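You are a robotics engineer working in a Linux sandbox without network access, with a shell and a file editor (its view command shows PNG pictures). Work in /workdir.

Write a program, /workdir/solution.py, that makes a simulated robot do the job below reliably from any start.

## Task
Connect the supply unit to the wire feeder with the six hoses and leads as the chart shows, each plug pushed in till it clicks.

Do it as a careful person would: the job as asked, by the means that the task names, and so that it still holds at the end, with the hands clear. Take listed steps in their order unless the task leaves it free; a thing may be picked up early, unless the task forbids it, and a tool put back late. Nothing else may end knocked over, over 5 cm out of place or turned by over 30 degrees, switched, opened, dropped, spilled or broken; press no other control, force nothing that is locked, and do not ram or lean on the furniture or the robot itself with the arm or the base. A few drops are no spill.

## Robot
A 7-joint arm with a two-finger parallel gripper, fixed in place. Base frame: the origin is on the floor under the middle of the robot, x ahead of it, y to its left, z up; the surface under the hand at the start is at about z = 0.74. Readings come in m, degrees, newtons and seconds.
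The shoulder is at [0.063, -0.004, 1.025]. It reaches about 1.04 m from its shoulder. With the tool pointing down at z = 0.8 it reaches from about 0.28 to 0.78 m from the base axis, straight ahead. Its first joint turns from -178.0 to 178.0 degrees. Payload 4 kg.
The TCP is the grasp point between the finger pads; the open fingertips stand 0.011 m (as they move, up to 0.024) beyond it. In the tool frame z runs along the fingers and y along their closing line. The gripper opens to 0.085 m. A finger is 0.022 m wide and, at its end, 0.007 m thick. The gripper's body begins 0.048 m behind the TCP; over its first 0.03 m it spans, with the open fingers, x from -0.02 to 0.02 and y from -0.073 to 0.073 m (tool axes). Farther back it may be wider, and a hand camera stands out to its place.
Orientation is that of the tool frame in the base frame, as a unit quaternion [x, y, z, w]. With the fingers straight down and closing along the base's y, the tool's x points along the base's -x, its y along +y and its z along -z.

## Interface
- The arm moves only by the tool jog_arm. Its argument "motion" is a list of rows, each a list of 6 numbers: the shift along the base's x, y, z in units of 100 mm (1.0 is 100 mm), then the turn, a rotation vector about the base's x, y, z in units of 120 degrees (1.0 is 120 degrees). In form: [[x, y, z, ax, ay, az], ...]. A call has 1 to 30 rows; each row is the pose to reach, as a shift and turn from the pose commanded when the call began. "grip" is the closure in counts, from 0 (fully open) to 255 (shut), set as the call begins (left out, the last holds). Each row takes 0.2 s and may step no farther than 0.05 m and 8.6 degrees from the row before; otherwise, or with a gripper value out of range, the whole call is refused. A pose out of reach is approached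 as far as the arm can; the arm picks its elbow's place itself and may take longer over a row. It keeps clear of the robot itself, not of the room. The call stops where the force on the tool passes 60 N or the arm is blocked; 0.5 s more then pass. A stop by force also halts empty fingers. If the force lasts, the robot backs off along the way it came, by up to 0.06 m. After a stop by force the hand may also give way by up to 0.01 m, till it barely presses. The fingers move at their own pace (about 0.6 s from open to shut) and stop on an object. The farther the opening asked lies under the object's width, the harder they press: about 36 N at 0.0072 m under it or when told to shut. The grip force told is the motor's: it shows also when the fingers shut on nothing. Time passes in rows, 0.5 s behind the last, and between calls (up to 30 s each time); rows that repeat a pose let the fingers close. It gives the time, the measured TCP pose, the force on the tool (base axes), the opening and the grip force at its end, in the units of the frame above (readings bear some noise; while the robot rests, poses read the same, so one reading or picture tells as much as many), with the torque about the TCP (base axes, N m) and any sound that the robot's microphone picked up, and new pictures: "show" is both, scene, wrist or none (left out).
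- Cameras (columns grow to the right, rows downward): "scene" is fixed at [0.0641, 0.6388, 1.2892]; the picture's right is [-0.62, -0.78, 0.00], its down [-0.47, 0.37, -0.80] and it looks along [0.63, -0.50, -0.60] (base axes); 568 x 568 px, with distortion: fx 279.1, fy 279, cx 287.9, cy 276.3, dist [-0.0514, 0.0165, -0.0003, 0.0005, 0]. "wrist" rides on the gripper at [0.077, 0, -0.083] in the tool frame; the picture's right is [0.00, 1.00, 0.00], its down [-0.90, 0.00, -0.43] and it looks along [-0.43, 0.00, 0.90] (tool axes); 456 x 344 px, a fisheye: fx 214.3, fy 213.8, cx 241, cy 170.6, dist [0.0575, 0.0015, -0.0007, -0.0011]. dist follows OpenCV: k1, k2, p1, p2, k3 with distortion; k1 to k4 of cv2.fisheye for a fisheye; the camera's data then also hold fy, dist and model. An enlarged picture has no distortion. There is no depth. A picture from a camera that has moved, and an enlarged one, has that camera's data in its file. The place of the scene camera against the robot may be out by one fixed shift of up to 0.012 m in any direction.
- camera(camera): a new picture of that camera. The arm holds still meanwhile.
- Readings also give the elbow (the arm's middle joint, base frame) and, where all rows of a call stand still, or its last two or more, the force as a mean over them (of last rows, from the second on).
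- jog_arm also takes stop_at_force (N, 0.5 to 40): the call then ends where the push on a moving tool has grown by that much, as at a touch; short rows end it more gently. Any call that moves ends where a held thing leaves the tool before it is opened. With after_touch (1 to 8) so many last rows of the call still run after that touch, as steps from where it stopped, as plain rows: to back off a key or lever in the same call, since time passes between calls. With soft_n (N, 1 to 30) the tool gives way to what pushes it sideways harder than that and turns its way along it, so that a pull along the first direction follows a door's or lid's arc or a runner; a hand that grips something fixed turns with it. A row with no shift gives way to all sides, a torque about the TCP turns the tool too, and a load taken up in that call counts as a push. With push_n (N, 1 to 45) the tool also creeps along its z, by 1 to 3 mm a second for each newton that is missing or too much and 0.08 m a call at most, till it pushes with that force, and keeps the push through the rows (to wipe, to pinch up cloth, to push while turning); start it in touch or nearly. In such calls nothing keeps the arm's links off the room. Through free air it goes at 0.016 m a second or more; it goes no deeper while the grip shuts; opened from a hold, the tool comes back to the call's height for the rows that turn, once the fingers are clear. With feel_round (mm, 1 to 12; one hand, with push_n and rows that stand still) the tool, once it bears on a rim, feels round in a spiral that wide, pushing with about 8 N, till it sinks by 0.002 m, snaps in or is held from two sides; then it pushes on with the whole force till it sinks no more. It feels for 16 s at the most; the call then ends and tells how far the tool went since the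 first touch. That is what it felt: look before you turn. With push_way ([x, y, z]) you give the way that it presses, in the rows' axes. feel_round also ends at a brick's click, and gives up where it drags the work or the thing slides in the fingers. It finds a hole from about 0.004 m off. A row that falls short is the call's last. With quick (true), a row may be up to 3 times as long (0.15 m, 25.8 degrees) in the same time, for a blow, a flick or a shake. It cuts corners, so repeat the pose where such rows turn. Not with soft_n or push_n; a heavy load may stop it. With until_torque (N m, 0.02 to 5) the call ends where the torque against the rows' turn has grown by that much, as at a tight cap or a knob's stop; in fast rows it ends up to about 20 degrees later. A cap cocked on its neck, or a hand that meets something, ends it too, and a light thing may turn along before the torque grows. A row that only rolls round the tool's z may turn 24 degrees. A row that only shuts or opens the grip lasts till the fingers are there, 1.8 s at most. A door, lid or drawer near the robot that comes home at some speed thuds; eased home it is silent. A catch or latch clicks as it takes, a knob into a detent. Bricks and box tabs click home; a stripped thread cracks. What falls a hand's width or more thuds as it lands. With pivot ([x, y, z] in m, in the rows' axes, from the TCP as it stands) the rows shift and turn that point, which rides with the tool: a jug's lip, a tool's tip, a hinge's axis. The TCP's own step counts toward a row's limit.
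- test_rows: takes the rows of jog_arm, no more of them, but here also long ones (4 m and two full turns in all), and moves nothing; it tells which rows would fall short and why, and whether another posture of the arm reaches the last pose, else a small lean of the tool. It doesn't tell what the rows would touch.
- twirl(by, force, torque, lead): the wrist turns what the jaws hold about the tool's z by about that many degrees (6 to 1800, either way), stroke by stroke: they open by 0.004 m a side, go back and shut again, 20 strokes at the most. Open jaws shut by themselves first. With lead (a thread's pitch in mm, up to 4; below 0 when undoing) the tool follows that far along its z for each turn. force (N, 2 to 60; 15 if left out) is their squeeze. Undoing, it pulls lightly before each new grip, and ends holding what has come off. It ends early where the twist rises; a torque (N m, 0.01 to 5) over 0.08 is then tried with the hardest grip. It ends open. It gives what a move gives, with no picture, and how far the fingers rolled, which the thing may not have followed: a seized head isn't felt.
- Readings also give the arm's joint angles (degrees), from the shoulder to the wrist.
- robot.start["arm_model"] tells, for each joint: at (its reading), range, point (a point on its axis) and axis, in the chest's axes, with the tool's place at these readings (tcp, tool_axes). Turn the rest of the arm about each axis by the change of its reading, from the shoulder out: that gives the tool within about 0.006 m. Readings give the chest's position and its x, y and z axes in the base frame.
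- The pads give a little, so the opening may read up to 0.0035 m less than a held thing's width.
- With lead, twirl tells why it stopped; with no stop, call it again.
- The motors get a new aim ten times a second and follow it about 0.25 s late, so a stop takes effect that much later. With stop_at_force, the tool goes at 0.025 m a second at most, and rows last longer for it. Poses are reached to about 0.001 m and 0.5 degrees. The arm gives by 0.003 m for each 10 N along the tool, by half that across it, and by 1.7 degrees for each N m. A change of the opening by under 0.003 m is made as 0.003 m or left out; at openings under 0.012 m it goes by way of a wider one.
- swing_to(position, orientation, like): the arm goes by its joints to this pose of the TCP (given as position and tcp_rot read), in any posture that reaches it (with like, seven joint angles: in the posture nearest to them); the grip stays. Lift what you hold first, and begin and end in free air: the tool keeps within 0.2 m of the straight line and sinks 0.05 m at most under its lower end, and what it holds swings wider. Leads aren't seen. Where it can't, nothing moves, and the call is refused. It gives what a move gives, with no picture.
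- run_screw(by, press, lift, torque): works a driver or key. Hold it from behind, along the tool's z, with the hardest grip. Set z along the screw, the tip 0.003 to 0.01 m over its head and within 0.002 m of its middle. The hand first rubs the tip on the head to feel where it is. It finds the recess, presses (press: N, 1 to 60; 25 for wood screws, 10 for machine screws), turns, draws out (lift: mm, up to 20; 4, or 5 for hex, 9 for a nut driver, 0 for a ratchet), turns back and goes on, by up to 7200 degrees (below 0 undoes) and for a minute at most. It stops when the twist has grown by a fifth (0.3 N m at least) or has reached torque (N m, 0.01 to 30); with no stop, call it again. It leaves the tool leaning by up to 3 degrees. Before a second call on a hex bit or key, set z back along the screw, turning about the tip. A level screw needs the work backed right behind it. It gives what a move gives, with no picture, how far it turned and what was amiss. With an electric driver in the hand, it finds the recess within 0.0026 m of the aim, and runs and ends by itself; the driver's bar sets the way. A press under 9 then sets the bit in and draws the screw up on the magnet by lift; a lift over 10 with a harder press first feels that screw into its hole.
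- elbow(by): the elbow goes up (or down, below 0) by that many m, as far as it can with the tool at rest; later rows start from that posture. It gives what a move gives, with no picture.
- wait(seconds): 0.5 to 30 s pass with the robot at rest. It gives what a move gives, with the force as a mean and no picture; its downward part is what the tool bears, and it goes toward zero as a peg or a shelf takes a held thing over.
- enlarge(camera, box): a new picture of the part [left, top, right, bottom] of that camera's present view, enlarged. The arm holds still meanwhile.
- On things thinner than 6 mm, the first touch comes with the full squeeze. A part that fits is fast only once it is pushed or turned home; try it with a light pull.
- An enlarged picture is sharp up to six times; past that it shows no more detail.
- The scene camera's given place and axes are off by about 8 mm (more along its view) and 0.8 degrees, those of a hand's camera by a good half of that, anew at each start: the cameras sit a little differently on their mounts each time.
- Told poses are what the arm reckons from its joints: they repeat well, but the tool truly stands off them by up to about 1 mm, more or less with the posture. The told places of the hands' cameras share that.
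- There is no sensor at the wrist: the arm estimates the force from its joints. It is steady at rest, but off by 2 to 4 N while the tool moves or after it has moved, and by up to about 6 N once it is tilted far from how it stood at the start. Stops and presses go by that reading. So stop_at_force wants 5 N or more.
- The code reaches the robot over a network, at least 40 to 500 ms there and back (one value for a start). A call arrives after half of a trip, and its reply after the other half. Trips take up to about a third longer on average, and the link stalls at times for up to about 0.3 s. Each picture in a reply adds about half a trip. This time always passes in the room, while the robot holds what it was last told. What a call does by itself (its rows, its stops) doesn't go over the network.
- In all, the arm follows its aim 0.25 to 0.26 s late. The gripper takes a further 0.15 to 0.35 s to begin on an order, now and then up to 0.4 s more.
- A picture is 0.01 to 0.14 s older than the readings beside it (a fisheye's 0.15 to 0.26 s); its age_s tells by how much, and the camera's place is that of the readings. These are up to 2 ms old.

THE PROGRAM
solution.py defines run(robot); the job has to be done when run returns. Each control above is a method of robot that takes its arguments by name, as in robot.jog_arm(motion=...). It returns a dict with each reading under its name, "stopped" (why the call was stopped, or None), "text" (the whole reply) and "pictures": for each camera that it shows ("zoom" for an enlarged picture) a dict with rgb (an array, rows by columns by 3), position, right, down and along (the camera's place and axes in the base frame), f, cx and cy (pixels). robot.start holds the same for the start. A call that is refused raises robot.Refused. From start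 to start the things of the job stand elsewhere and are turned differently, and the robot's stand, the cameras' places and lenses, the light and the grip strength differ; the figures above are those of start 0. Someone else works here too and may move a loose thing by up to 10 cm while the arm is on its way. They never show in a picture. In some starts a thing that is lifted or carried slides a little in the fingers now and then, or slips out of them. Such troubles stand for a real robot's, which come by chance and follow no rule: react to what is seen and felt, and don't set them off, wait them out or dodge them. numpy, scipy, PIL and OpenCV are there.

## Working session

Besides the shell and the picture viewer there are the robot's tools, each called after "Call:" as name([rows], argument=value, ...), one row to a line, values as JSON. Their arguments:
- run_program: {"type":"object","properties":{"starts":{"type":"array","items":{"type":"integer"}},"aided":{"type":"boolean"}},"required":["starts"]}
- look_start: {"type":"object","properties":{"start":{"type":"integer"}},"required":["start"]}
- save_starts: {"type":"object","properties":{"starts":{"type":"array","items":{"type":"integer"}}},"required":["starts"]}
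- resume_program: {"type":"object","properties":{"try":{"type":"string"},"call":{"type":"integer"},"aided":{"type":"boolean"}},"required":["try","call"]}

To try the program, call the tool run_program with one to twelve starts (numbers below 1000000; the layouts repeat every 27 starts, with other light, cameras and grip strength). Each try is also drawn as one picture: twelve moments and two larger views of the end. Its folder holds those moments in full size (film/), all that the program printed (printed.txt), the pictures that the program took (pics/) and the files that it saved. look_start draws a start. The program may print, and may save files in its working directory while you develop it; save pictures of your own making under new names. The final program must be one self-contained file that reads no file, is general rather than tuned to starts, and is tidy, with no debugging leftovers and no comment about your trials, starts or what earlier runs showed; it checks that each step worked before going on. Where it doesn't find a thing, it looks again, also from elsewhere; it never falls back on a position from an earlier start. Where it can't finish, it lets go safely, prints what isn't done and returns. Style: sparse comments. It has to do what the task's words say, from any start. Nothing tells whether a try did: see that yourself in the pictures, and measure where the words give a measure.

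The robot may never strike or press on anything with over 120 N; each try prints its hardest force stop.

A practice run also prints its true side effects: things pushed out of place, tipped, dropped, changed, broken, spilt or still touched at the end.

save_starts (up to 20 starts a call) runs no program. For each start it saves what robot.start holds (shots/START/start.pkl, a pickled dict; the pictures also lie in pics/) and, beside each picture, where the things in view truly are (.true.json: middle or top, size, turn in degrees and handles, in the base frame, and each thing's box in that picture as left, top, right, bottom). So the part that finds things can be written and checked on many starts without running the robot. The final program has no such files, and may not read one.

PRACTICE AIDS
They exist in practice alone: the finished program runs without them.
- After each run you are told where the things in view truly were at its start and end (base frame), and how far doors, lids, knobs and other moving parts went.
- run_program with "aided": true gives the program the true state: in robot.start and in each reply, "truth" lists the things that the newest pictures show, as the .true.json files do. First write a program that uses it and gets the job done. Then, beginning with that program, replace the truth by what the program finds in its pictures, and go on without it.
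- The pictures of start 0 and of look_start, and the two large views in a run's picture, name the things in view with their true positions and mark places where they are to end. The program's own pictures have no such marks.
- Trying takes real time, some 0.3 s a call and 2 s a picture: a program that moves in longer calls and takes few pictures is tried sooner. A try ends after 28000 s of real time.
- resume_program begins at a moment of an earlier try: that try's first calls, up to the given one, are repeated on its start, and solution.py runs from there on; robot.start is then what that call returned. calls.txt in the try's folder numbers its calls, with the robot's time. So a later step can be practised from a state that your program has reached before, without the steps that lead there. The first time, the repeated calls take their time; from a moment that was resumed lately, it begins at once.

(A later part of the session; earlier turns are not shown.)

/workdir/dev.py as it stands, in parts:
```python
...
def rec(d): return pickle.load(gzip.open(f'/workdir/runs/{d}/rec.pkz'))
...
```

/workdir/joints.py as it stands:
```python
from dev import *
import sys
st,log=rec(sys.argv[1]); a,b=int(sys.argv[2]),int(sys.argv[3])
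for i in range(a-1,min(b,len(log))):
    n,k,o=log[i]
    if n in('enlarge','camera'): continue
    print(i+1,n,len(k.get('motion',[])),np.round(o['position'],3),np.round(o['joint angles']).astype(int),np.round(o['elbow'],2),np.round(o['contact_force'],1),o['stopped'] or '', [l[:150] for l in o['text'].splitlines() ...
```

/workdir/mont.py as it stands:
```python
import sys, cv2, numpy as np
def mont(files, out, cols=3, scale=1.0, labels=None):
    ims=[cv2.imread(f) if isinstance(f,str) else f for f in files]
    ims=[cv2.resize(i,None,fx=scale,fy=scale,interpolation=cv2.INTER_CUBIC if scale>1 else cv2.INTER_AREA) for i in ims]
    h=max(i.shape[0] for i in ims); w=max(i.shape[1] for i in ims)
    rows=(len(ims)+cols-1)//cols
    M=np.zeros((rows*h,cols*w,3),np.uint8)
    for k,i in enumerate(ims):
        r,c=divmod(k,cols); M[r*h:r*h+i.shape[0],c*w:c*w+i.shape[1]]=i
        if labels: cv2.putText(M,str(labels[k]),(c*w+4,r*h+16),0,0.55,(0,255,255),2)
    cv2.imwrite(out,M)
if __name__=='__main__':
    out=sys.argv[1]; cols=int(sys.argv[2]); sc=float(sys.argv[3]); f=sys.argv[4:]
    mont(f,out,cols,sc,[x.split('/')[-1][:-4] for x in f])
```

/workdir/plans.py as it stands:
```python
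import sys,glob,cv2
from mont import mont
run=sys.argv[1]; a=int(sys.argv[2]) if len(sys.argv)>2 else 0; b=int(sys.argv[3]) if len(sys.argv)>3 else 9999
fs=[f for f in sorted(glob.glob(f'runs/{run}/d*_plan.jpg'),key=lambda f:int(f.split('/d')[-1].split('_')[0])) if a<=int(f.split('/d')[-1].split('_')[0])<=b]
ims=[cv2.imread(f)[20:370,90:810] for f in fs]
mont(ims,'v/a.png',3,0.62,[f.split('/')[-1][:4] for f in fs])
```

```bash
cd /workdir && python3 joints.py 014_start16 120 150 | cut -c1-200; cat > jstat.py <<'E'
from dev import *
import sys
for r in sys.argv[1:]:
    try: st,log=rec(r)
    except Exception as e: print(r,e); continue
    q=np.array([o['joint angles'] for n,k,o in log if n in('jog_arm','swing_to')]); e=np.array([o['elbow'] for n,k,o in log if n in('jog_arm','swing_to')])
    print(r,'min',q.min(0).round().astype(int),'max',q.max(0).round().astype(int),'elbow z',e[:,2].min().round(2),'short',sum('out of reach' in o['text'] for n,k,o in log),'q6>-15:',(q[:,5]>-15).sum())
E
python3 jstat.py $(ls runs | grep -E '^01[34]_')
```

```text
120 jog_arm 13 [0.422 0.021 0.8  ] [ -30   41  -48  120 -131  -40 -119] [ 0.29 -0.14  1.35] [ 1.3  0.7 -0.5]  []
121 jog_arm 10 [0.421 0.022 0.77 ] [ -27   44  -44  122 -125  -36 -124] [ 0.32 -0.14  1.33] [0.8 0.2 1.3] stopped in row 10: the force on the tool changed by as much as was asked; the commanded pose n
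122 jog_arm 1 [0.421 0.021 0.769] [ -27   44  -44  122 -125  -36 -125] [ 0.32 -0.14  1.33] [-0.3 -0.8  3.3]  []
123 jog_arm 3 [0.421 0.022 0.83 ] [ -33   38  -53  119 -136  -44 -116] [ 0.27 -0.15  1.36] [ 1.  -0.1 -0.5]  []
124 jog_arm 14 [ 0.483 -0.11   1.109] [ -50   42  -84   67 -139 -109  -21] [ 0.23 -0.22  1.34] [ 0.  -1.7  0.1]  []
125 jog_arm 1 [ 0.483 -0.11   1.108] [ -50   42  -84   67 -139 -109  -21] [ 0.23 -0.22  1.34] [-0.5  0.   0. ]  []
127 jog_arm 12 [0.483 0.384 1.108] [  23   50  -67   34 -138 -111  -59] [0.36 0.12 1.3 ] [0.6 0.  0. ]  []
129 jog_arm 16 [ 0.494 -0.176  0.876] [ -54   44  -53   95 -141  -62  -95] [ 0.22 -0.24  1.33] [ 0.3  0.3 -0.6]  []
131 jog_arm 9 [ 0.458 -0.121  0.804] [ -36   32   -9  136 -137   17  -98] [ 0.24 -0.13  1.38] [ 0.1  0.2 -0.3]  []
133 jog_arm 1 [ 0.463 -0.12   0.798] [ -32   33   -6  137 -140   19  -97] [ 0.25 -0.13  1.38] [ 0.3 -1.3 -0.2]  []
134 jog_arm 9 [ 0.477 -0.119  0.773] [ -28   38   -2  135 -144   23  -95] [ 0.29 -0.13  1.36] [-1.5  0.7  3.7]  []
135 jog_arm 1 [ 0.477 -0.119  0.772] [ -28   38   -2  135 -144   23  -95] [ 0.29 -0.13  1.35] [-0.9 -0.4  2.7]  []
136 jog_arm 7 [ 0.417 -0.111  0.806] [ -54   33  -22  138 -115   13  -97] [ 0.19 -0.19  1.38] [ 0.1  0.2 -0.8]  []
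137 jog_arm 10 [ 0.417 -0.111  0.774] [ -45   38  -10  139 -125   22  -86] [ 0.24 -0.19  1.36] [ 0.4  0.2 -0.4]  []
138 jog_arm 1 [ 0.417 -0.111  0.774] [ -45   38  -10  139 -125   22  -86] [ 0.24 -0.19  1.36] [0.4 0.3 0.2]  []
139 jog_arm 4 [ 0.39  -0.122  0.826] [ -70   32  -36  140  -98    7 -111] [ 0.13 -0.21  1.39] [0.7 0.1 0.2]  []
140 jog_arm 15 [ 0.483 -0.11   1.11 ] [  -7   22   11   68   -2   96 -163] [ 0.21 -0.02  1.42] [ 1.2 -1.   0.6]  []
141 jog_arm 1 [ 0.483 -0.11   1.11 ] [  -7   21   11   68   -2   96 -163] [ 0.21 -0.02  1.42] [ 1.3 -1.2  0.5]  []
143 jog_arm 12 [0.483 0.263 1.108] [  62   47   92   59  -55  117 -176] [0.22 0.27 1.3 ] [ 0.9 -0.5 -0.2]  ['out of reach, approached as far as the arm can: row 9 (row 9: joint 6, 7 at its end (1 is a
145 jog_arm 15 [ 0.433 -0.172  0.876] [  23   70  104  110  -67   95 -174] [0.43 0.14 1.16] [ 1.2  0.7 -0.3]  []
147 jog_arm 6 [ 0.428 -0.109  0.806] [  34   89  111  121  -78  102 -175] [0.42 0.22 1.03] [ 1.5 -0.8  0.1]  []
149 jog_arm 1 [ 0.428 -0.109  0.798] [  34   90  110  121  -80  102 -176] [0.42 0.22 1.02] [0.  0.3 1.8]  []
150 jog_arm 9 [ 0.429 -0.112  0.768] [  32   96  110  122  -85  105 -176] [0.42 0.21 0.97] [0.6 0.3 0.2]  []
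013_start0 min [  -2    8   11   24  109 -115  -58] max [ 90  78  85 128 174  -8  88] elbow z 1.1 short 0 q6>-15: 1
013_start1 min [  -8    8   11   32  118 -113  -58] max [ 90  70  79 134 174  -7 149] elbow z 1.17 short 0 q6>-15: 2
013_start21 min [ -14    7   20   30   -7 -112 -111] max [ 99  73  93 142 176  95 140] elbow z 1.14 short 0 q6>-15: 3
013_start23 min [  10    7   19   29  106 -114  -66] max [101  75  93 141 175  -7 156] elbow z 1.13 short 0 q6>-15: 2
013_start3 min [ -19    8    5   25  116 -114  -52] max [ 88  76  74 132 173 -11 142] elbow z 1.12 short 0 q6>-15: 1
013_start4 min [  -4    8   12   32  107 -114  -57] max [ 90  74  80 133 174  -8 118] elbow z 1.14 short 0 q6>-15: 2
014_start13 min [ -12    7   16   30   90 -114  -56] max [ 80  76  83 130 175 -11  86] elbow z 1.12 short 0 q6>-15: 2
014_start15 min [ -46    8   15   27  110 -108  -57] max [ 42  75  75 125 174  -8  69] elbow z 1.13 short 0 q6>-15: 2
014_start16 min [ -70   10  -84   29 -174 -111 -176] max [ 95 101 135 140  -2 118  16] elbow z 0.94 short 1208 q6>-15: 3766
014_start19 min [ -72    5  -75   30 -173 -108 -136] max [ 45  79  -6 137 -74  -8  24] elbow z 1.11 short 0 q6>-15: 4
014_start2 min [ -83    9   22   19   67 -112  -67] max [ 10  81  90 141 173  -6  79] elbow z 1.08 short 0 q6>-15: 2
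014_start24 min [ -75    9  -71   22 -174 -107 -154] max [  45   82  -14  135 -118  -11   22] elbow z 1.09 short 0 q6>-15: 2
014_start25 min [   3    9   16   33   72 -112  -67] max [100  71  92 139 173   1 124] elbow z 1.16 short 0 q6>-15: 6
014_start26 min [ -74    7  -88   28 -174 -111 -141] max [  45   80  -10  140 -103   -6   83] elbow z 1.11 short 0 q6>-15: 4
014_start5 min [   0    5   27   34  100 -114  -60] max [101  69  98 137 173  -5  72] elbow z 1.17 short 0 q6>-15: 2
014_start7 min [   7    7   22   29  112 -112 -129] max [100  78  87 128 174  -8  91] elbow z 1.1 short 0 q6>-15: 6
```

```bash
cd /workdir && python3 - <<'E'
from dev import *
st,log=rec('014_start16')
import pprint
pprint.pprint(st['arm_model'])
print(log[146][2]['text'])
E
```

```text
{'at': [-39.87, 33.41, -73.82, 85.35, 32.1, 85.07, 145.96],
 'axis': [[0.0, 0.0, 1.0],
          [0.641, 0.7675, 0.0],
          [-0.4226, 0.353, -0.8348],
          [-0.4367, 0.7278, 0.5288],
          [-0.8258, -0.5575, 0.0852],
          [-0.5596, 0.8288, -0.0008],
          [-0.0011, 0.0003, 1.0]],
 'point': [[0.06, 0.0, -0.1284],
           [0.0566, -0.0041, 0.0],
           [0.1414, -0.0833, 0.1756],
           [0.2275, -0.1529, 0.3546],
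           [0.3968, -0.0321, 0.3402],
           [0.4842, 0.0271, 0.3312],
           [0.4843, 0.0272, 0.1637]],
 'range': [[-175.0, 175.0],
           [-126.0, 126.0],
           [-175.0, 175.0],
           [2.0, 145.0],
           [-175.0, 175.0],
           [-117.0, 117.0],
           [-175.0, 175.0]],
 'slides': [False, False, False, False, False, False, False],
 'tcp': [0.4844, 0.0272, 0.0217],
 'tool_axes': [[-1.0, 0.0002, -0.0011],
               [0.0002, 1.0, -0.0003],
               [0.0011, -0.0003, -1.0]]}
time_s: 290.7
position: [0.4277, -0.1093, 0.8056]
tcp_rot: [0.671, 0.74, -0.031, 0.034]
contact_force: [1.5, -0.8, 0.1]
mean force: [1.59, -0.79, -0.18]
wrist_torque: [0.06, -0.02, 0.06]
grip_width: 0.0287
grip_force: 0.2
joint angles: [33.6, 88.8, 110.7, 120.7, -78.5, 101.8, -175.4]
elbow: [0.4181, 0.2209, 1.0281]
joints allow a turn about the tool's z of: [0.0, -360.0]
chest position: [0.0001, 0.0, 1.0247]
chest axes: [[1.0, 0.0, 0.0], [0.0, 1.0, 0.0], [0.0, 0.0, 1.0]]
```

```bash
cd /workdir && for s in 5 7 13 15 19 2 24 25 26; do echo "start $s:" $(grep inspect runs/014_start$s/log.txt | awk '{printf "%s/%.2f/%.1f ", substr($4,1,4), $(NF-2), $NF}'); done; echo; for s in 5 7 15 19 2 24 25 26; do echo "== $s"; grep -E "TROUBLE|---|ways|thud|shut again|press home" runs/014_start$s/log.txt | cut -c1-210; done
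```

```text
start 5: yell/1.10/-1.7 yell/0.04/-8.1 grey/0.91/-0.4 gree/1.02/-0.7 yell/0.96/-0.6 blue/1.03/-0.9 blac/0.99/-1.0 red/1.07/-0.2 yell/0.99/-1.4 grey/0.87/-1.1 gree/1.01/-1.1 red/1.05/0.2 blue/1.03/0.3 blac/1.00/0.4
start 7: grey/0.79/-1.5 gree/0.93/-1.3 yell/0.90/-1.5 blue/0.93/-1.4 blac/0.90/-0.7 red/0.98/-1.0 yell/0.91/-1.5 grey/0.75/-1.2 gree/0.92/-1.1 red/0.93/-1.1 blue/0.94/-1.4 blac/0.85/-1.1
start 13: grey/0.84/-1.1 yell/0.94/-1.2 blue/0.97/-1.2 blac/0.98/-0.9 red/1.01/-0.3 yell/0.95/-1.1 grey/0.79/-1.0 red/0.98/-1.1 blue/0.96/-1.1 blac/0.86/-0.8 grey/0.82/-1.4 yell/0.91/-1.7 blue/0.97/-1.0 blac/0.99/-0.7 red/1.02/0.0 yell/0.96/-1.3 grey/0.78/-1.2 red/0.98/-0.9 blue/0.96/-1.1 blac/0.86/-0.7 grey/0.82/-1.2 yell/0.92/-1.3 blue/0.98/-1.2 blac/0.97/-0.8 red/1.02/-0.2 yell/0.96/-1.2 grey/0.79/-1.2 red/0.98/-1.1 blue/0.97/-1.2 blac/0.87/-1.0
start 15: grey/0.86/-0.7 gree/1.01/-1.0 yell/0.97/-1.1 blue/1.02/-0.9 blac/0.96/-0.9 red/1.05/-0.8 yell/0.99/-1.3 grey/0.84/-0.5 gree/1.00/-1.2 red/1.02/-0.8 blue/1.00/-0.7 blac/0.91/-0.3
start 19: grey/0.88/-1.1 gree/1.00/-1.3 yell/0.95/-1.1 blue/1.01/-1.4 blac/0.96/-1.3 red/1.04/-1.3 yell/0.96/-1.5 grey/0.85/-0.9 gree/0.98/-1.2 red/1.02/-1.3 blue/1.00/-1.2 blac/0.96/-1.3
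start 2: grey/0.86/-0.9 gree/0.99/-0.9 yell/0.97/-1.0 blue/1.01/-1.0 blac/0.98/-0.7 red/1.06/-0.0 yell/0.98/-1.4 grey/0.79/-1.0 gree/1.01/-1.0 red/1.01/-0.6 blue/1.01/-1.0 blac/0.93/-0.7
start 24: grey/0.83/-0.2 gree/0.92/-0.2 yell/0.89/-1.2 blue/0.94/-1.7 blac/0.93/-1.1 red/0.99/-1.5 yell/0.89/-1.7 grey/0.80/-1.3 gree/0.92/-1.4 red/0.95/-2.2 blue/0.94/-2.3 blac/0.87/-2.3
start 25: grey/0.83/-1.4 gree/1.00/-1.4 yell/0.97/-1.5 blue/0.99/-1.2 blac/0.95/-1.1 red/1.04/-0.9 yell/0.97/-1.3 grey/0.79/-0.2 gree/0.97/-1.0 red/1.02/-1.2 blue/0.99/-1.0 blac/0.90/-0.9
start 26: grey/0.89/-0.8 gree/1.00/-1.4 yell/0.96/-1.4 blue/1.02/-1.1 blac/0.99/-1.0 red/1.05/-1.0 yell/0.97/-1.1 grey/0.81/-0.7 gree/0.98/-0.6 red/1.03/-0.1 blue/1.01/-0.1 blac/0.97/-0.0

== 5
171 --- free the grey plug in socket 5 of the supply unit [0.226 0.012 0.009]
171 ways [(6.0, 'grey', 1, 'body')]
187 --- free the grey plug in socket 5 of the supply unit [0.224 0.0129 0.009]
187 ways [(6.4, 'grey', 0, 'cable'), (7.0, 'grey', 1, 'body'), (10.0, 'grey', 1, 'cable')]
== 7
86 --- free the blue plug in socket 3 of the wire feeder [-0.136 0.0461 0.009]
86 ways [(3.0, 'blue', 1, 'body'), (4.3, 'blue', 1, 'cable'), (6.0, 'blue', 0, 'body'), (9.0, 'blue', 0, 'cable')]
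194 --- free the grey plug in socket 5 of the supply unit [0.313 0.025 0.009]
194 ways [(3.5, 'grey', 0, 'body'), (6.9, 'grey', 0, 'cable'), (7.7, 'red', 0, 'cable'), (6.0, 'grey', 1, 'body'), (9.6, 'grey', 1, 'cable')]
== 15
114 --- free the red plug in socket 1 of the wire feeder [-0.335 0.036 0.009]
114 ways [(1.2, 'red', 1, 'body'), (5.8, 'red', 1, 'cable'), (4.0, 'grey', 1, 'body'), (8.4, 'grey', 1, 'cable'), (7.6, 'red', 0, 'body')]
329 --- free the red plug in socket 3 of the supply unit [0.368 -0.0095 0.009]
329 ways [(4.6, 'red', 0, 'cable')]
== 19
152 --- free the black plug in socket 1 of the supply unit [0.183 0.0267 0.0107]
152 ways [(3.7, 'black', 0, 'body'), (3.0, 'black', 0, 'cable'), (7.8, 'grey', 0, 'body')]
196 --- free the grey plug in socket 5 of the supply unit [0.223 0.0202 0.009]
196 ways [(4.0, 'grey', 0, 'body'), (6.0, 'grey', 1, 'body')]
== 2
83 --- free the red plug in socket 1 of the wire feeder [-0.255 0.03 0.009]
83 ways [(2.9, 'red', 1, 'body'), (6.8, 'red', 0, 'body'), (10.6, 'red', 0, 'cable')]
328 --- free the red plug in socket 3 of the supply unit [0.407 0.009 0.009]
328 ways [(2.8, 'red', 0, 'body'), (4.6, 'red', 0, 'cable')]
== 24
143 --- free the blue plug in socket 3 of the wire feeder [-0.116 0.0794 0.009]
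143 ways [(1.4, 'blue', 1, 'body'), (4.1, 'blue', 1, 'cable')]
159 --- free the red plug in socket 3 of the supply unit [-0.0024 0.116 0.009]
159 ways [(0.0, 'red', 0, 'body'), (4.2, 'red', 0, 'cable')]
187 TROUBLE the fingers met something beside the black plug
== 25
27 --- free the grey plug in socket 5 of the supply unit [0.193 0.03 0.009]
27 ways [(5.6, 'red', 0, 'body'), (6.3, 'grey', 1, 'body'), (10.6, 'grey', 1, 'cable')]
43 --- free the grey plug in socket 5 of the supply unit [0.193 0.0309 0.009]
43 ways [(2.9, 'grey', 0, 'body'), (6.3, 'grey', 1, 'body'), (10.7, 'grey', 1, 'cable')]
145 --- free the red plug in socket 1 of the wire feeder [-0.297 0.037 0.009]
145 ways [(2.8, 'red', 1, 'body'), (4.2, 'grey', 1, 'body'), (9.8, 'grey', 1, 'cable'), (7.0, 'red', 0, 'body'), (10.0, 'red', 0, 'cable')]
147 TROUBLE there is no room for the fingers beside the red plug
152 --- free the red plug in socket 1 of the wire feeder [-0.297 0.039 0.009]
152 ways [(4.1, 'red', 1, 'body'), (4.2, 'grey', 1, 'body'), (9.6, 'grey', 1, 'cable'), (7.0, 'red', 0, 'body'), (10.0, 'red', 0, 'cable')]
154 TROUBLE there is no room for the fingers beside the red plug
159 --- free the black plug in socket 1 of the supply unit [0.2 0.127 0.0107]
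159 ways [(0.0, 'black', 0, 'body'), (3.2, 'black', 0, 'cable'), (5.0, 'red', 0, 'body'), (8.0, 'red', 0, 'cable')]
266 --- free the red plug in socket 1 of the wire feeder [-0.298 0.0415 0.009]
266 ways [(4.2, 'red', 1, 'body'), (6.9, 'red', 1, 'cable'), (4.2, 'grey', 1, 'body'), (10.0, 'grey', 1, 'cable')]
268 TROUBLE there is no room for the fingers beside the red plug
275 TROUBLE there is no room for the fingers beside the red plug
282 TROUBLE there is no room for the fingers beside the red plug
287 --- free the red plug in socket 1 of the wire feeder [-0.298 0.0415 0.009]
287 ways [(7.2, 'red', 1, 'body'), (9.9, 'red', 1, 'cable'), (4.2, 'grey', 1, 'body'), (9.4, 'grey', 1, 'cable')]
378 --- free the blue plug in socket 3 of the wire feeder [-0.244 0.208 0.009]
378 ways [(4.7, 'blue', 1, 'cable'), (8.1, 'yellow', 1, 'cable')]
394 --- free the blue plug in socket 3 of the wire feeder [-0.251 0.149 0.009]
394 ways [(5.1, 'blue', 1, 'cable'), (5.0, 'grey', 1, 'body'), (8.0, 'grey', 1, 'cable'), (8.8, 'yellow', 1, 'body'), (9.3, 'yellow', 1, 'cable')]
410 --- free the blue plug in socket 3 of the wire feeder [-0.249 0.175 0.009]
410 ways [(4.9, 'blue', 1, 'cable'), (5.5, 'yellow', 1, 'body'), (8.6, 'yellow', 1, 'cable')]
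== 26
27 --- free the yellow plug in socket 4 of the wire feeder [-0.151 0.383 0.009]
27 ways [(4.8, 'yellow', 1, 'cable')]
99 --- free the red plug in socket 1 of the wire feeder [-0.325 0.037 0.009]
99 ways [(2.2, 'red', 1, 'body'), (8.2, 'red', 0, 'body'), (11.8, 'red', 0, 'cable')]
378 --- free the green plug in socket 5 of the wire feeder [-0.331 0.201 0.009]
378 ways [(4.5, 'green', 1, 'cable'), (9.8, 'grey', 1, 'cable')]
394 --- free the green plug in socket 5 of the wire feeder [-0.331 0.15 0.009]
394 ways [(4.3, 'green', 1, 'cable'), (10.3, 'grey', 1, 'cable')]
409 --- free the green plug in socket 5 of the wire feeder [-0.331 0.108 0.009]
409 ways [(4.2, 'green', 1, 'cable'), (10.5, 'grey', 1, 'cable')]
424 --- free the green plug in socket 5 of the wire feeder [-0.319 0.191 0.009]
424 ways [(4.0, 'green', 1, 'cable')]
440 --- free the green plug in socket 5 of the wire feeder [-0.319 0.138 0.009]
440 ways [(1.7, 'green', 1, 'body'), (3.8, 'green', 1, 'cable')]
```

```bash
cd /workdir && cat > bend.py <<'E'
from dev import *
import sys
from scipy.spatial.transform import Rotation as R
SH=np.array([0.063,-0.004,1.025])
def bend(p,r):
    d=r.apply([0,0,1]); w=p-0.3095*d-SH; s=np.linalg.norm(w)
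    return np.degrees(np.arccos(d@w/s)-np.arccos(np.clip((s*s+0.3143**2-0.4208**2)/(2*s*0.3143),-1,1)))
for r in sys.argv[1:]:
    st,log=rec(r)
    L=[(i+1,bend(np.array(o['position']),R.from_quat(o['tcp_rot'])),o['joint angles'][5]) for i,(n,k,o) in enumerate(log[:600]) if n in('jog_arm','swing_to')]
    print(r,' '.join('%d:%.0f/%.0f'%x for x in L if x[1]<8)[:260])
E
python3 bend.py $(ls runs | grep -E '^01[34]_')
```

```text
013_start0 20:6/-8
013_start1 20:5/-7
013_start21 22:7/-8 493:7/-26 494:7/-26
013_start23 20:6/-7
013_start3 20:7/-11
013_start4 4:8/-10 20:6/-8
014_start13 123:6/-46 124:6/-46
014_start15 20:7/-8
014_start16 20:6/-8 131:-13/17 133:-16/19 134:-19/23 135:-19/23 136:-6/13 137:-13/22 138:-13/22 139:-2/7
014_start19 4:7/-10 20:4/-8 128:8/-11 129:8/-11 204:-2/-45 205:-7/-46 206:-7/-46 207:0/-46
014_start2 4:8/-8 20:5/-6 86:-2/-46 88:-3/-46 89:-6/-47 90:-6/-47 91:-10/-43 92:-18/-48 93:-18/-48 94:-9/-41
014_start24 20:7/-11
014_start25 20:6/-6 51:5/-6 52:-0/1 53:-0/1 54:6/-7 308:6/-26 309:2/-25 310:2/-25 311:-2/-25 312:-10/-30 313:-10/-30 314:1/-25
014_start26 4:7/-7 20:5/-6 240:8/-14 241:8/-14
014_start5 4:6/-7 20:4/-5 180:6/-25 181:6/-25
014_start7 20:6/-8 204:5/-8 205:5/-8
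```

```bash
cd /workdir && grep -E "===|---|TROUBLE|snap|thud|inspect|heard" runs/014_start5/log.txt | cut -c1-160 | head -50; python3 plans.py 014_start5 0 420
```

```text
27 === connect the yellow plug in socket 6 of the supply unit
49   ! jog_arm None ['heard: snap']
57 === connect the red plug in socket 1 of the wire feeder
77   ! jog_arm None ['heard: snap']
85 === connect the black plug in socket 2 of the wire feeder
106   ! jog_arm None ['heard: snap']
114 === connect the blue plug in socket 3 of the wire feeder
135   ! jog_arm None ['heard: snap']
143 === connect the yellow plug in socket 4 of the wire feeder
163   ! jog_arm None ['heard: snap']
171 --- free the grey plug in socket 5 of the supply unit [0.226 0.012 0.009]
187 --- free the grey plug in socket 5 of the supply unit [0.224 0.0129 0.009]
195   ! jog_arm None ['heard: pop']
204 inspect the yellow plug in socket 4 of the wire feeder score 1.097 out -1.67
206 inspect the yellow plug in socket 6 of the supply unit score 0.04414 out -8.077
206 === connect the yellow plug in socket 6 of the supply unit
227   ! jog_arm None ['heard: snap']
235 === connect the grey plug in socket 5 of the supply unit
258   ! jog_arm None ['heard: snap']
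266 === connect the green plug in socket 4 of the supply unit
287   ! jog_arm None ['heard: snap']
295 === connect the red plug in socket 3 of the supply unit
316   ! jog_arm None ['heard: snap']
324 === connect the green plug in socket 5 of the wire feeder
345   ! jog_arm None ['heard: snap']
353 === connect the blue plug in socket 2 of the supply unit
374   ! jog_arm None ['heard: snap']
382 === connect the black plug in socket 1 of the supply unit
404   ! jog_arm None ['heard: snap']
412 === connect the grey plug in socket 6 of the wire feeder
434   ! jog_arm None ['heard: snap']
440 inspect the grey plug in socket 6 of the wire feeder score 0.9078 out -0.446
440 inspect the green plug in socket 5 of the wire feeder score 1.024 out -0.6825
440 inspect the yellow plug in socket 4 of the wire feeder score 0.9648 out -0.6283
442 inspect the blue plug in socket 3 of the wire feeder score 1.031 out -0.9173
442 inspect the black plug in socket 2 of the wire feeder score 0.9939 out -1.042
442 inspect the red plug in socket 1 of the wire feeder score 1.069 out -0.23
444 inspect the yellow plug in socket 6 of the supply unit score 0.9917 out -1.435
444 inspect the grey plug in socket 5 of the supply unit score 0.8683 out -1.132
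444 inspect the green plug in socket 4 of the supply unit score 1.009 out -1.135
446 inspect the red plug in socket 3 of the supply unit score 1.053 out 0.2167
446 inspect the blue plug in socket 2 of the supply unit score 1.029 out 0.3489
446 inspect the black plug in socket 1 of the supply unit score 0.9951 out 0.3817
```

View /workdir/v/a.png

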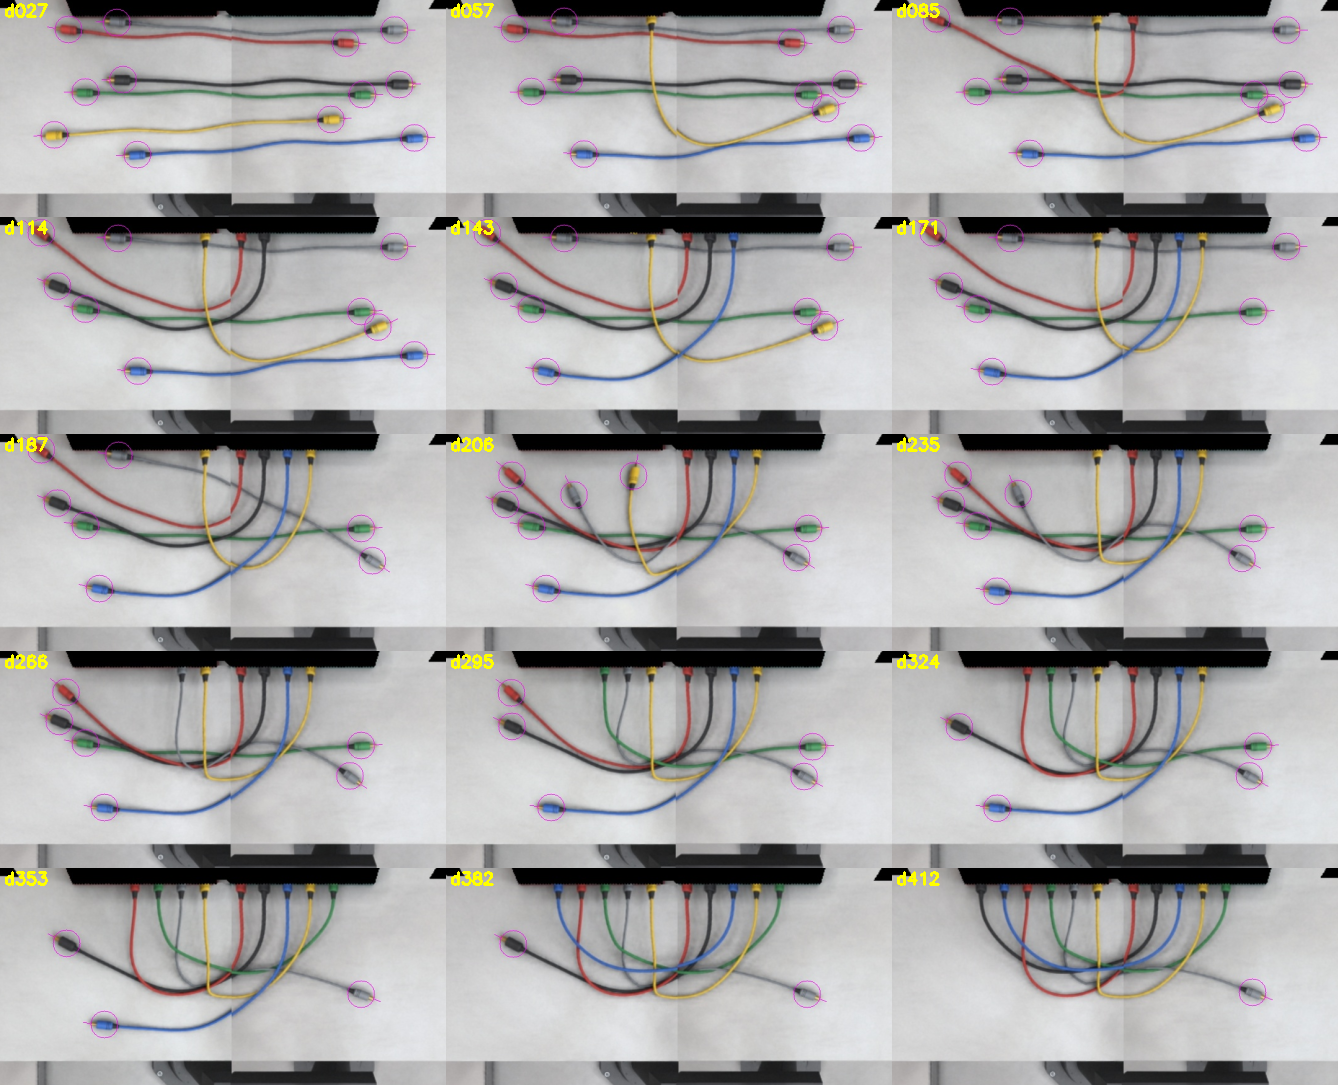

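```bash
cd /workdir && awk '$1>=171 && $1<=200' runs/014_start5/log.txt | cut -c1-200; python3 joints.py 014_start5 188 198 | cut -c1-220; ls runs/014_start5 | grep -E "d18|d19"; python3 mont.py v/a.png 2 1 runs/014_start5/d187_plan.jpg runs/014_start5/d189_cable.jpg
```

```text
171 --- free the grey plug in socket 5 of the supply unit [0.226 0.012 0.009]
171 ways [(6.0, 'grey', 1, 'body')]
173 top grey 0.8356 [-0.368 0.0292 0.0087] -89.81 2.491
174 hover [0.126 0.141 -0.162]
175 near grey 0.8024 [-0.368 0.0294 0.0079] -90.05 2.017
175 grasp [-90.1 2 6] 0.2154 False 0.0055 [-0.364 0.0313 0.0261]
177 down [-0.0002 0.0007 0.0001] [-0.4 0.3 -0.3]
178 shut 0.0176 [-0.3 0.6 0.1]
178 free place [-0.32 0.24 0.0088] -31.56 1.101 tail 0.004041
187 --- free the grey plug in socket 5 of the supply unit [0.224 0.0129 0.009]
187 ways [(6.4, 'grey', 0, 'cable'), (7.0, 'grey', 1, 'body'), (10.0, 'grey', 1, 'cable')]
190 hover [0.489 -0.85 -0.118]
190 grasp [66 -0 -6] 3.839 False 0.001895 [0.0139 0.0591 0.0256]
192 down [-0.0007 0.0001 0.0001] [-1.1 -2.2 -1]
193 shut 0.004 [-1 -2.2 -0.5]
193 free place [0.268 0.228 0.009] 7.222 1.479 tail 0.2157
195   ! jog_arm None ['heard: pop']
188 jog_arm 11 [0.554 0.256 0.909] [ 43  42  29  76 160 -68  54] [0.27 0.19 1.34] [-0.2 -0.7 -0.3]  []
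190 jog_arm 6 [0.532 0.215 0.803] [ 47  45  32  95 154 -43  61] [0.27 0.21 1.32] [ 0.2 -1.1 -0.2]  []
191 jog_arm 1 [0.533 0.216 0.796] [ 46  46  32  95 154 -43  61] [0.27 0.22 1.32] [-0.4 -2.1 -0.5]  []
192 jog_arm 9 [0.536 0.215 0.765] [ 45  49  30  96 152 -39  63] [0.29 0.22 1.3 ] [-1.1 -2.2 -1. ]  []
193 jog_arm 1 [0.536 0.215 0.765] [ 45  49  30  96 152 -39  63] [0.29 0.22 1.3 ] [-1.  -2.2 -0.5]  []
194 jog_arm 14 [0.354 0.254 0.802] [ 69  34  32 121 154 -28  54] [0.15 0.22 1.37] [11.  -1.8 -1.1]  []
195 jog_arm 10 [0.348 0.254 0.768] [ 65  38  27 122 151 -23  57] [0.17 0.23 1.36] [-0.4 -0.8 -0.9]  []
196 jog_arm 1 [0.348 0.254 0.768] [ 65  38  27 122 151 -23  57] [0.17 0.23 1.36] [ 0.7 -0.8  3.4]  []
197 jog_arm 4 [0.342 0.256 0.828] [ 73  30  36 120 157 -33  51] [0.13 0.2  1.39] [ 0.9 -1.4 -0.7]  []
198 jog_arm 15 [0.433 0.435 1.109] [  61   44   51   37  138 -111  -33] [0.21 0.26 1.32] [-0.5 -0.6 -2.3]  []
d187_plan.jpg
d189_cable.jpg
```

View /workdir/v/a.png

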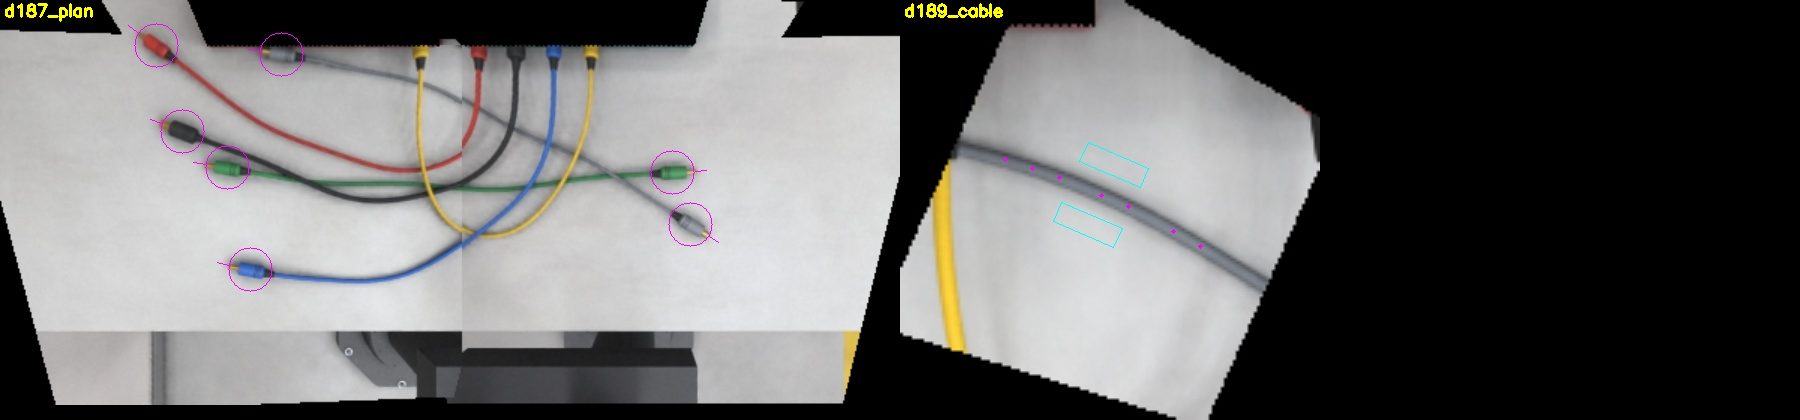

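```bash
cd /workdir && python3 plans.py 014_start26 200 470 && cp v/a.png v/b.png && python3 plans.py 014_start25 130 460
```

```text
(no output)
```

View /workdir/v/b.png

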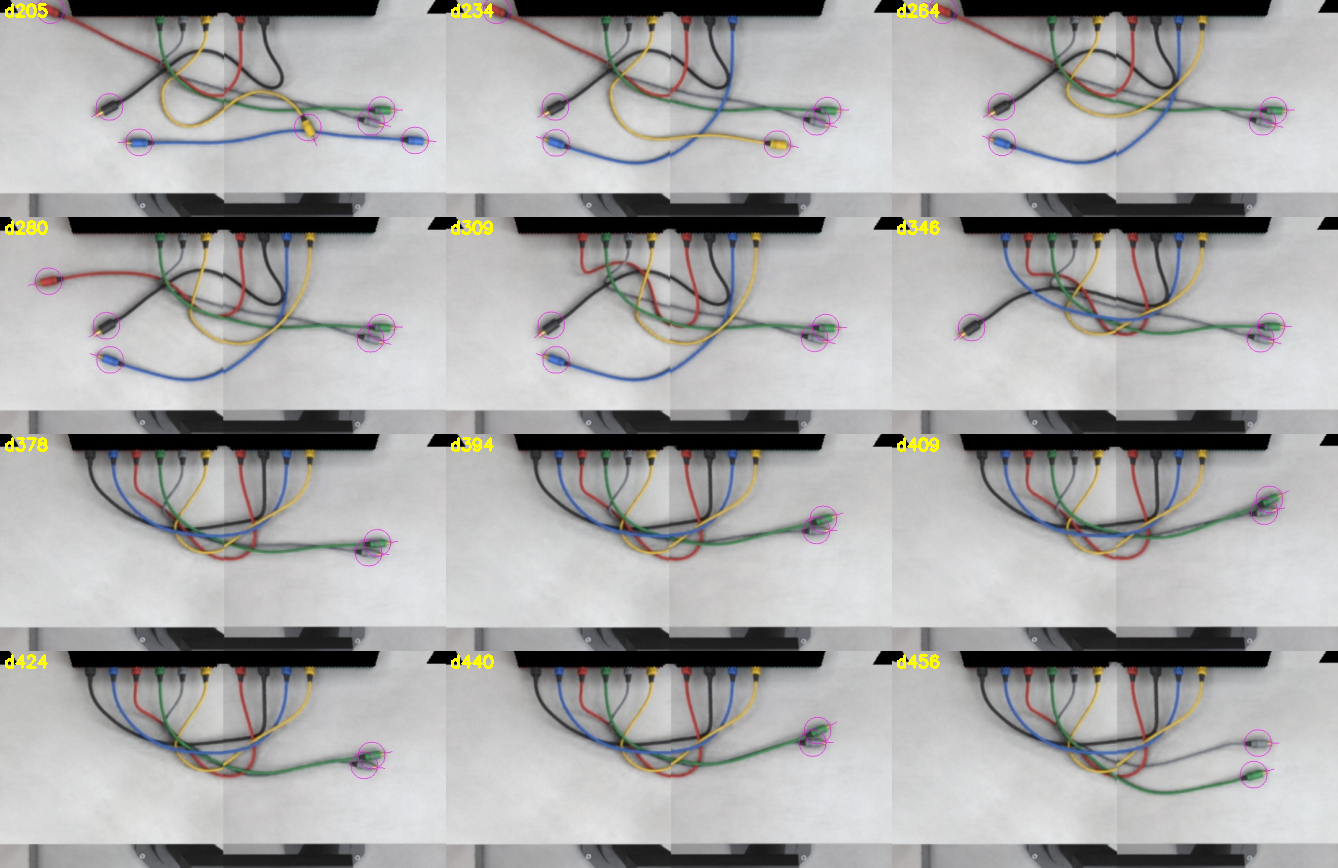

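View /workdir/v/a.png

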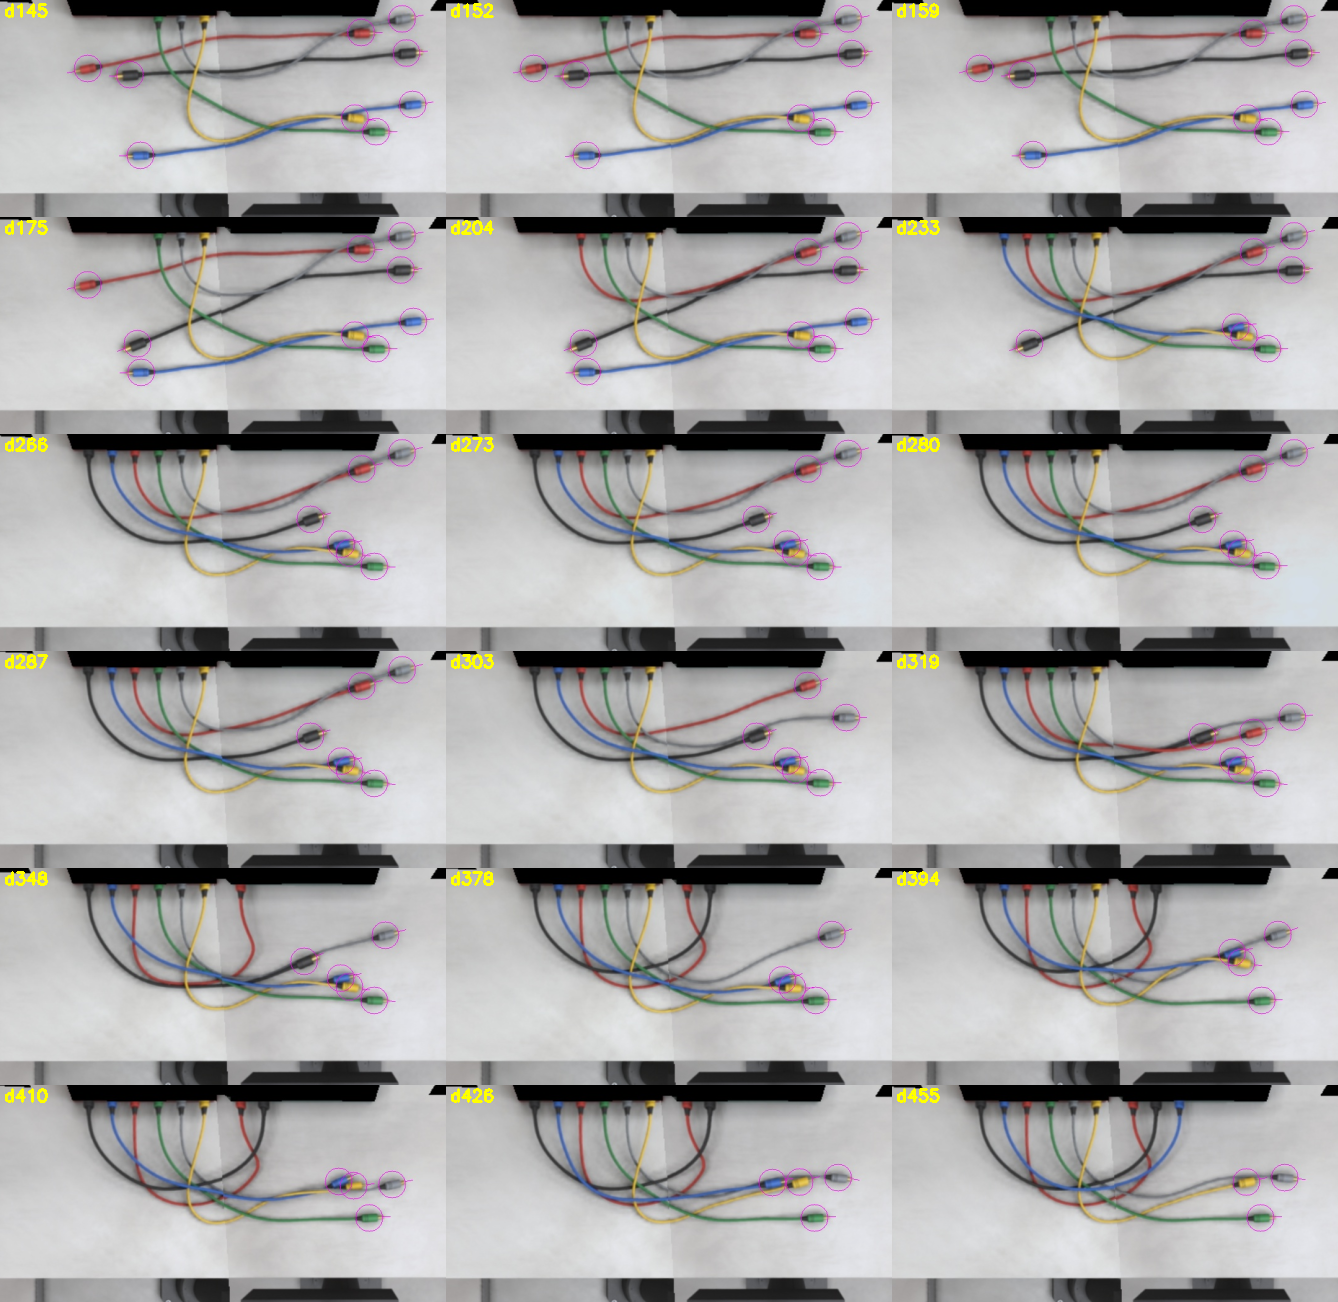

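```bash
cd /workdir && for s in 5 7 15 19 2 24 25 26; do grep -A7 -E "^[0-9]+ ways" runs/014_start$s/log.txt | grep -E "ways|shut|grasp|free place" | grep -B2 -A1 -E "shut 0.0(0|1[0-3])" | cut -c1-150 | grep -v "^--" ; done; python3 mont.py v/a.png 4 0.8 runs/014_start26/d{380,396,411,426}_cable.jpg runs/014_start25/d{380,396,412}_cable.jpg
```

```text
187 ways [(6.4, 'grey', 0, 'cable'), (7.0, 'grey', 1, 'body'), (10.0, 'grey', 1, 'cable')]
190 grasp [66 -0 -6] 3.839 False 0.001895 [0.0139 0.0591 0.0256]
193 shut 0.004 [-1 -2.2 -0.5]
193 free place [0.268 0.228 0.009] 7.222 1.479 tail 0.2157
329 ways [(4.6, 'red', 0, 'cable')]
332 grasp [6 -0 0] 2.05 False 0.0034 [0.279 0.073 0.0242]
335 shut 0.0048 [0.1 0.8 2.9]
335 free place [0.388 0.168 0.009] 34.88 0.9107 tail 0.1211
152 ways [(3.7, 'black', 0, 'body'), (3.0, 'black', 0, 'cable'), (7.8, 'grey', 0, 'body')]
155 grasp [36 -0 0] 0.5056 False 0.0055 [0.155 0.069 0.0243]
158 shut 0.0059 [-3.1 -1.2 -0.1]
158 free place [0.316 0.108 0.0107] 23.37 0.7807 tail 0.05076
378 ways [(4.7, 'blue', 1, 'cable'), (8.1, 'yellow', 1, 'cable')]
381 grasp [90 -0 0] 2.369 False 0.0034 [-0.112 0.234 0.0242]
384 shut 0.0053 [2.3 -0.2 8.7]
384 free place [-0.236 0.108 0.009] 17.47 0.505 tail 0.1342
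410 ways [(4.9, 'blue', 1, 'cable'), (5.5, 'yellow', 1, 'body'), (8.6, 'yellow', 1, 'cable')]
414 grasp [115 -0 0] 2.884 False 0.0034 [-0.106 0.211 0.0242]
417 shut 0.0053 [0 -1.4 7.8]
417 free place [-0.236 0.132 0.009] 7.253 0.2233 tail 0.1476
27 ways [(4.8, 'yellow', 1, 'cable')]
30 grasp [60 -0 0] 2.273 False 0.0034 [-0.037 0.3 0.0242]
33 shut 0.0039 [1 0.3 0]
33 free place [-0.224 0.156 0.009] 34.45 1.31 tail 0.1411
378 ways [(4.5, 'green', 1, 'cable'), (9.8, 'grey', 1, 'cable')]
382 grasp [96 -0 0] 2.064 False 0.0034 [-0.218 0.207 0.0242]
385 shut 0.0048 [-0.3 0.6 -0.3]
385 free place [-0.332 0.156 0.009] 7.896 0.225 tail 0.1132
394 ways [(4.3, 'green', 1, 'cable'), (10.3, 'grey', 1, 'cable')]
397 grasp [102 -0 0] 1.943 False 0.0034 [-0.232 0.176 0.0242]
400 shut 0.0051 [0.4 0.1 0.1]
400 free place [-0.332 0.108 0.009] 7.55 0.211 tail 0.1029
409 ways [(4.2, 'green', 1, 'cable'), (10.5, 'grey', 1, 'cable')]
412 grasp [108 -0 0] 1.827 False 0.0034 [-0.25 0.143 0.0242]
415 shut 0.0051 [0.1 -0.4 -0.1]
415 free place [-0.32 0.192 0.009] -15.34 0.4253 tail 0.08879
424 ways [(4.0, 'green', 1, 'cable')]
428 grasp [96 -0 0] 1.534 False 0.004014 [-0.248 0.201 0.0242]
431 shut 0.0048 [0.4 -0.5 -0.9]
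431 free place [-0.32 0.144 0.009] 8.514 0.2355 tail 0.07195[ WARN:0@0.010] global loadsave.cpp:275 findDecoder imread_('runs/014_start25/d396_cable.jpg'): can't open/read file: check file path/integrity
Traceback (most recent call last):
  File "/workdir/mont.py", line 14, in <module>
    mont(f,out,cols,sc,[x.split('/')[-1][:-4] for x in f])
    ~~~~^^^^^^^^^^^^^^^^^^^^^^^^^^^^^^^^^^^^^^^^^^^^^^^^^^
  File "/workdir/mont.py", line 4, in mont
    ims=[cv2.resize(i,None,fx=scale,fy=scale,interpolation=cv2.INTER_CUBIC if scale>1 else cv2.INTER_AREA) for i in ims]
         ~~~~~~~~~~^^^^^^^^^^^^^^^^^^^^^^^^^^^^^^^^^^^^^^^^^^^^^^^^^^^^^^^^^^^^^^^^^^^^^^^^^^^^^^^^^^^^^^^
cv2.error: OpenCV(4.12.0) /io/opencv/modules/imgproc/src/resize.cpp:4208: error: (-215:Assertion failed) !ssize.empty() in function 'resize'
```

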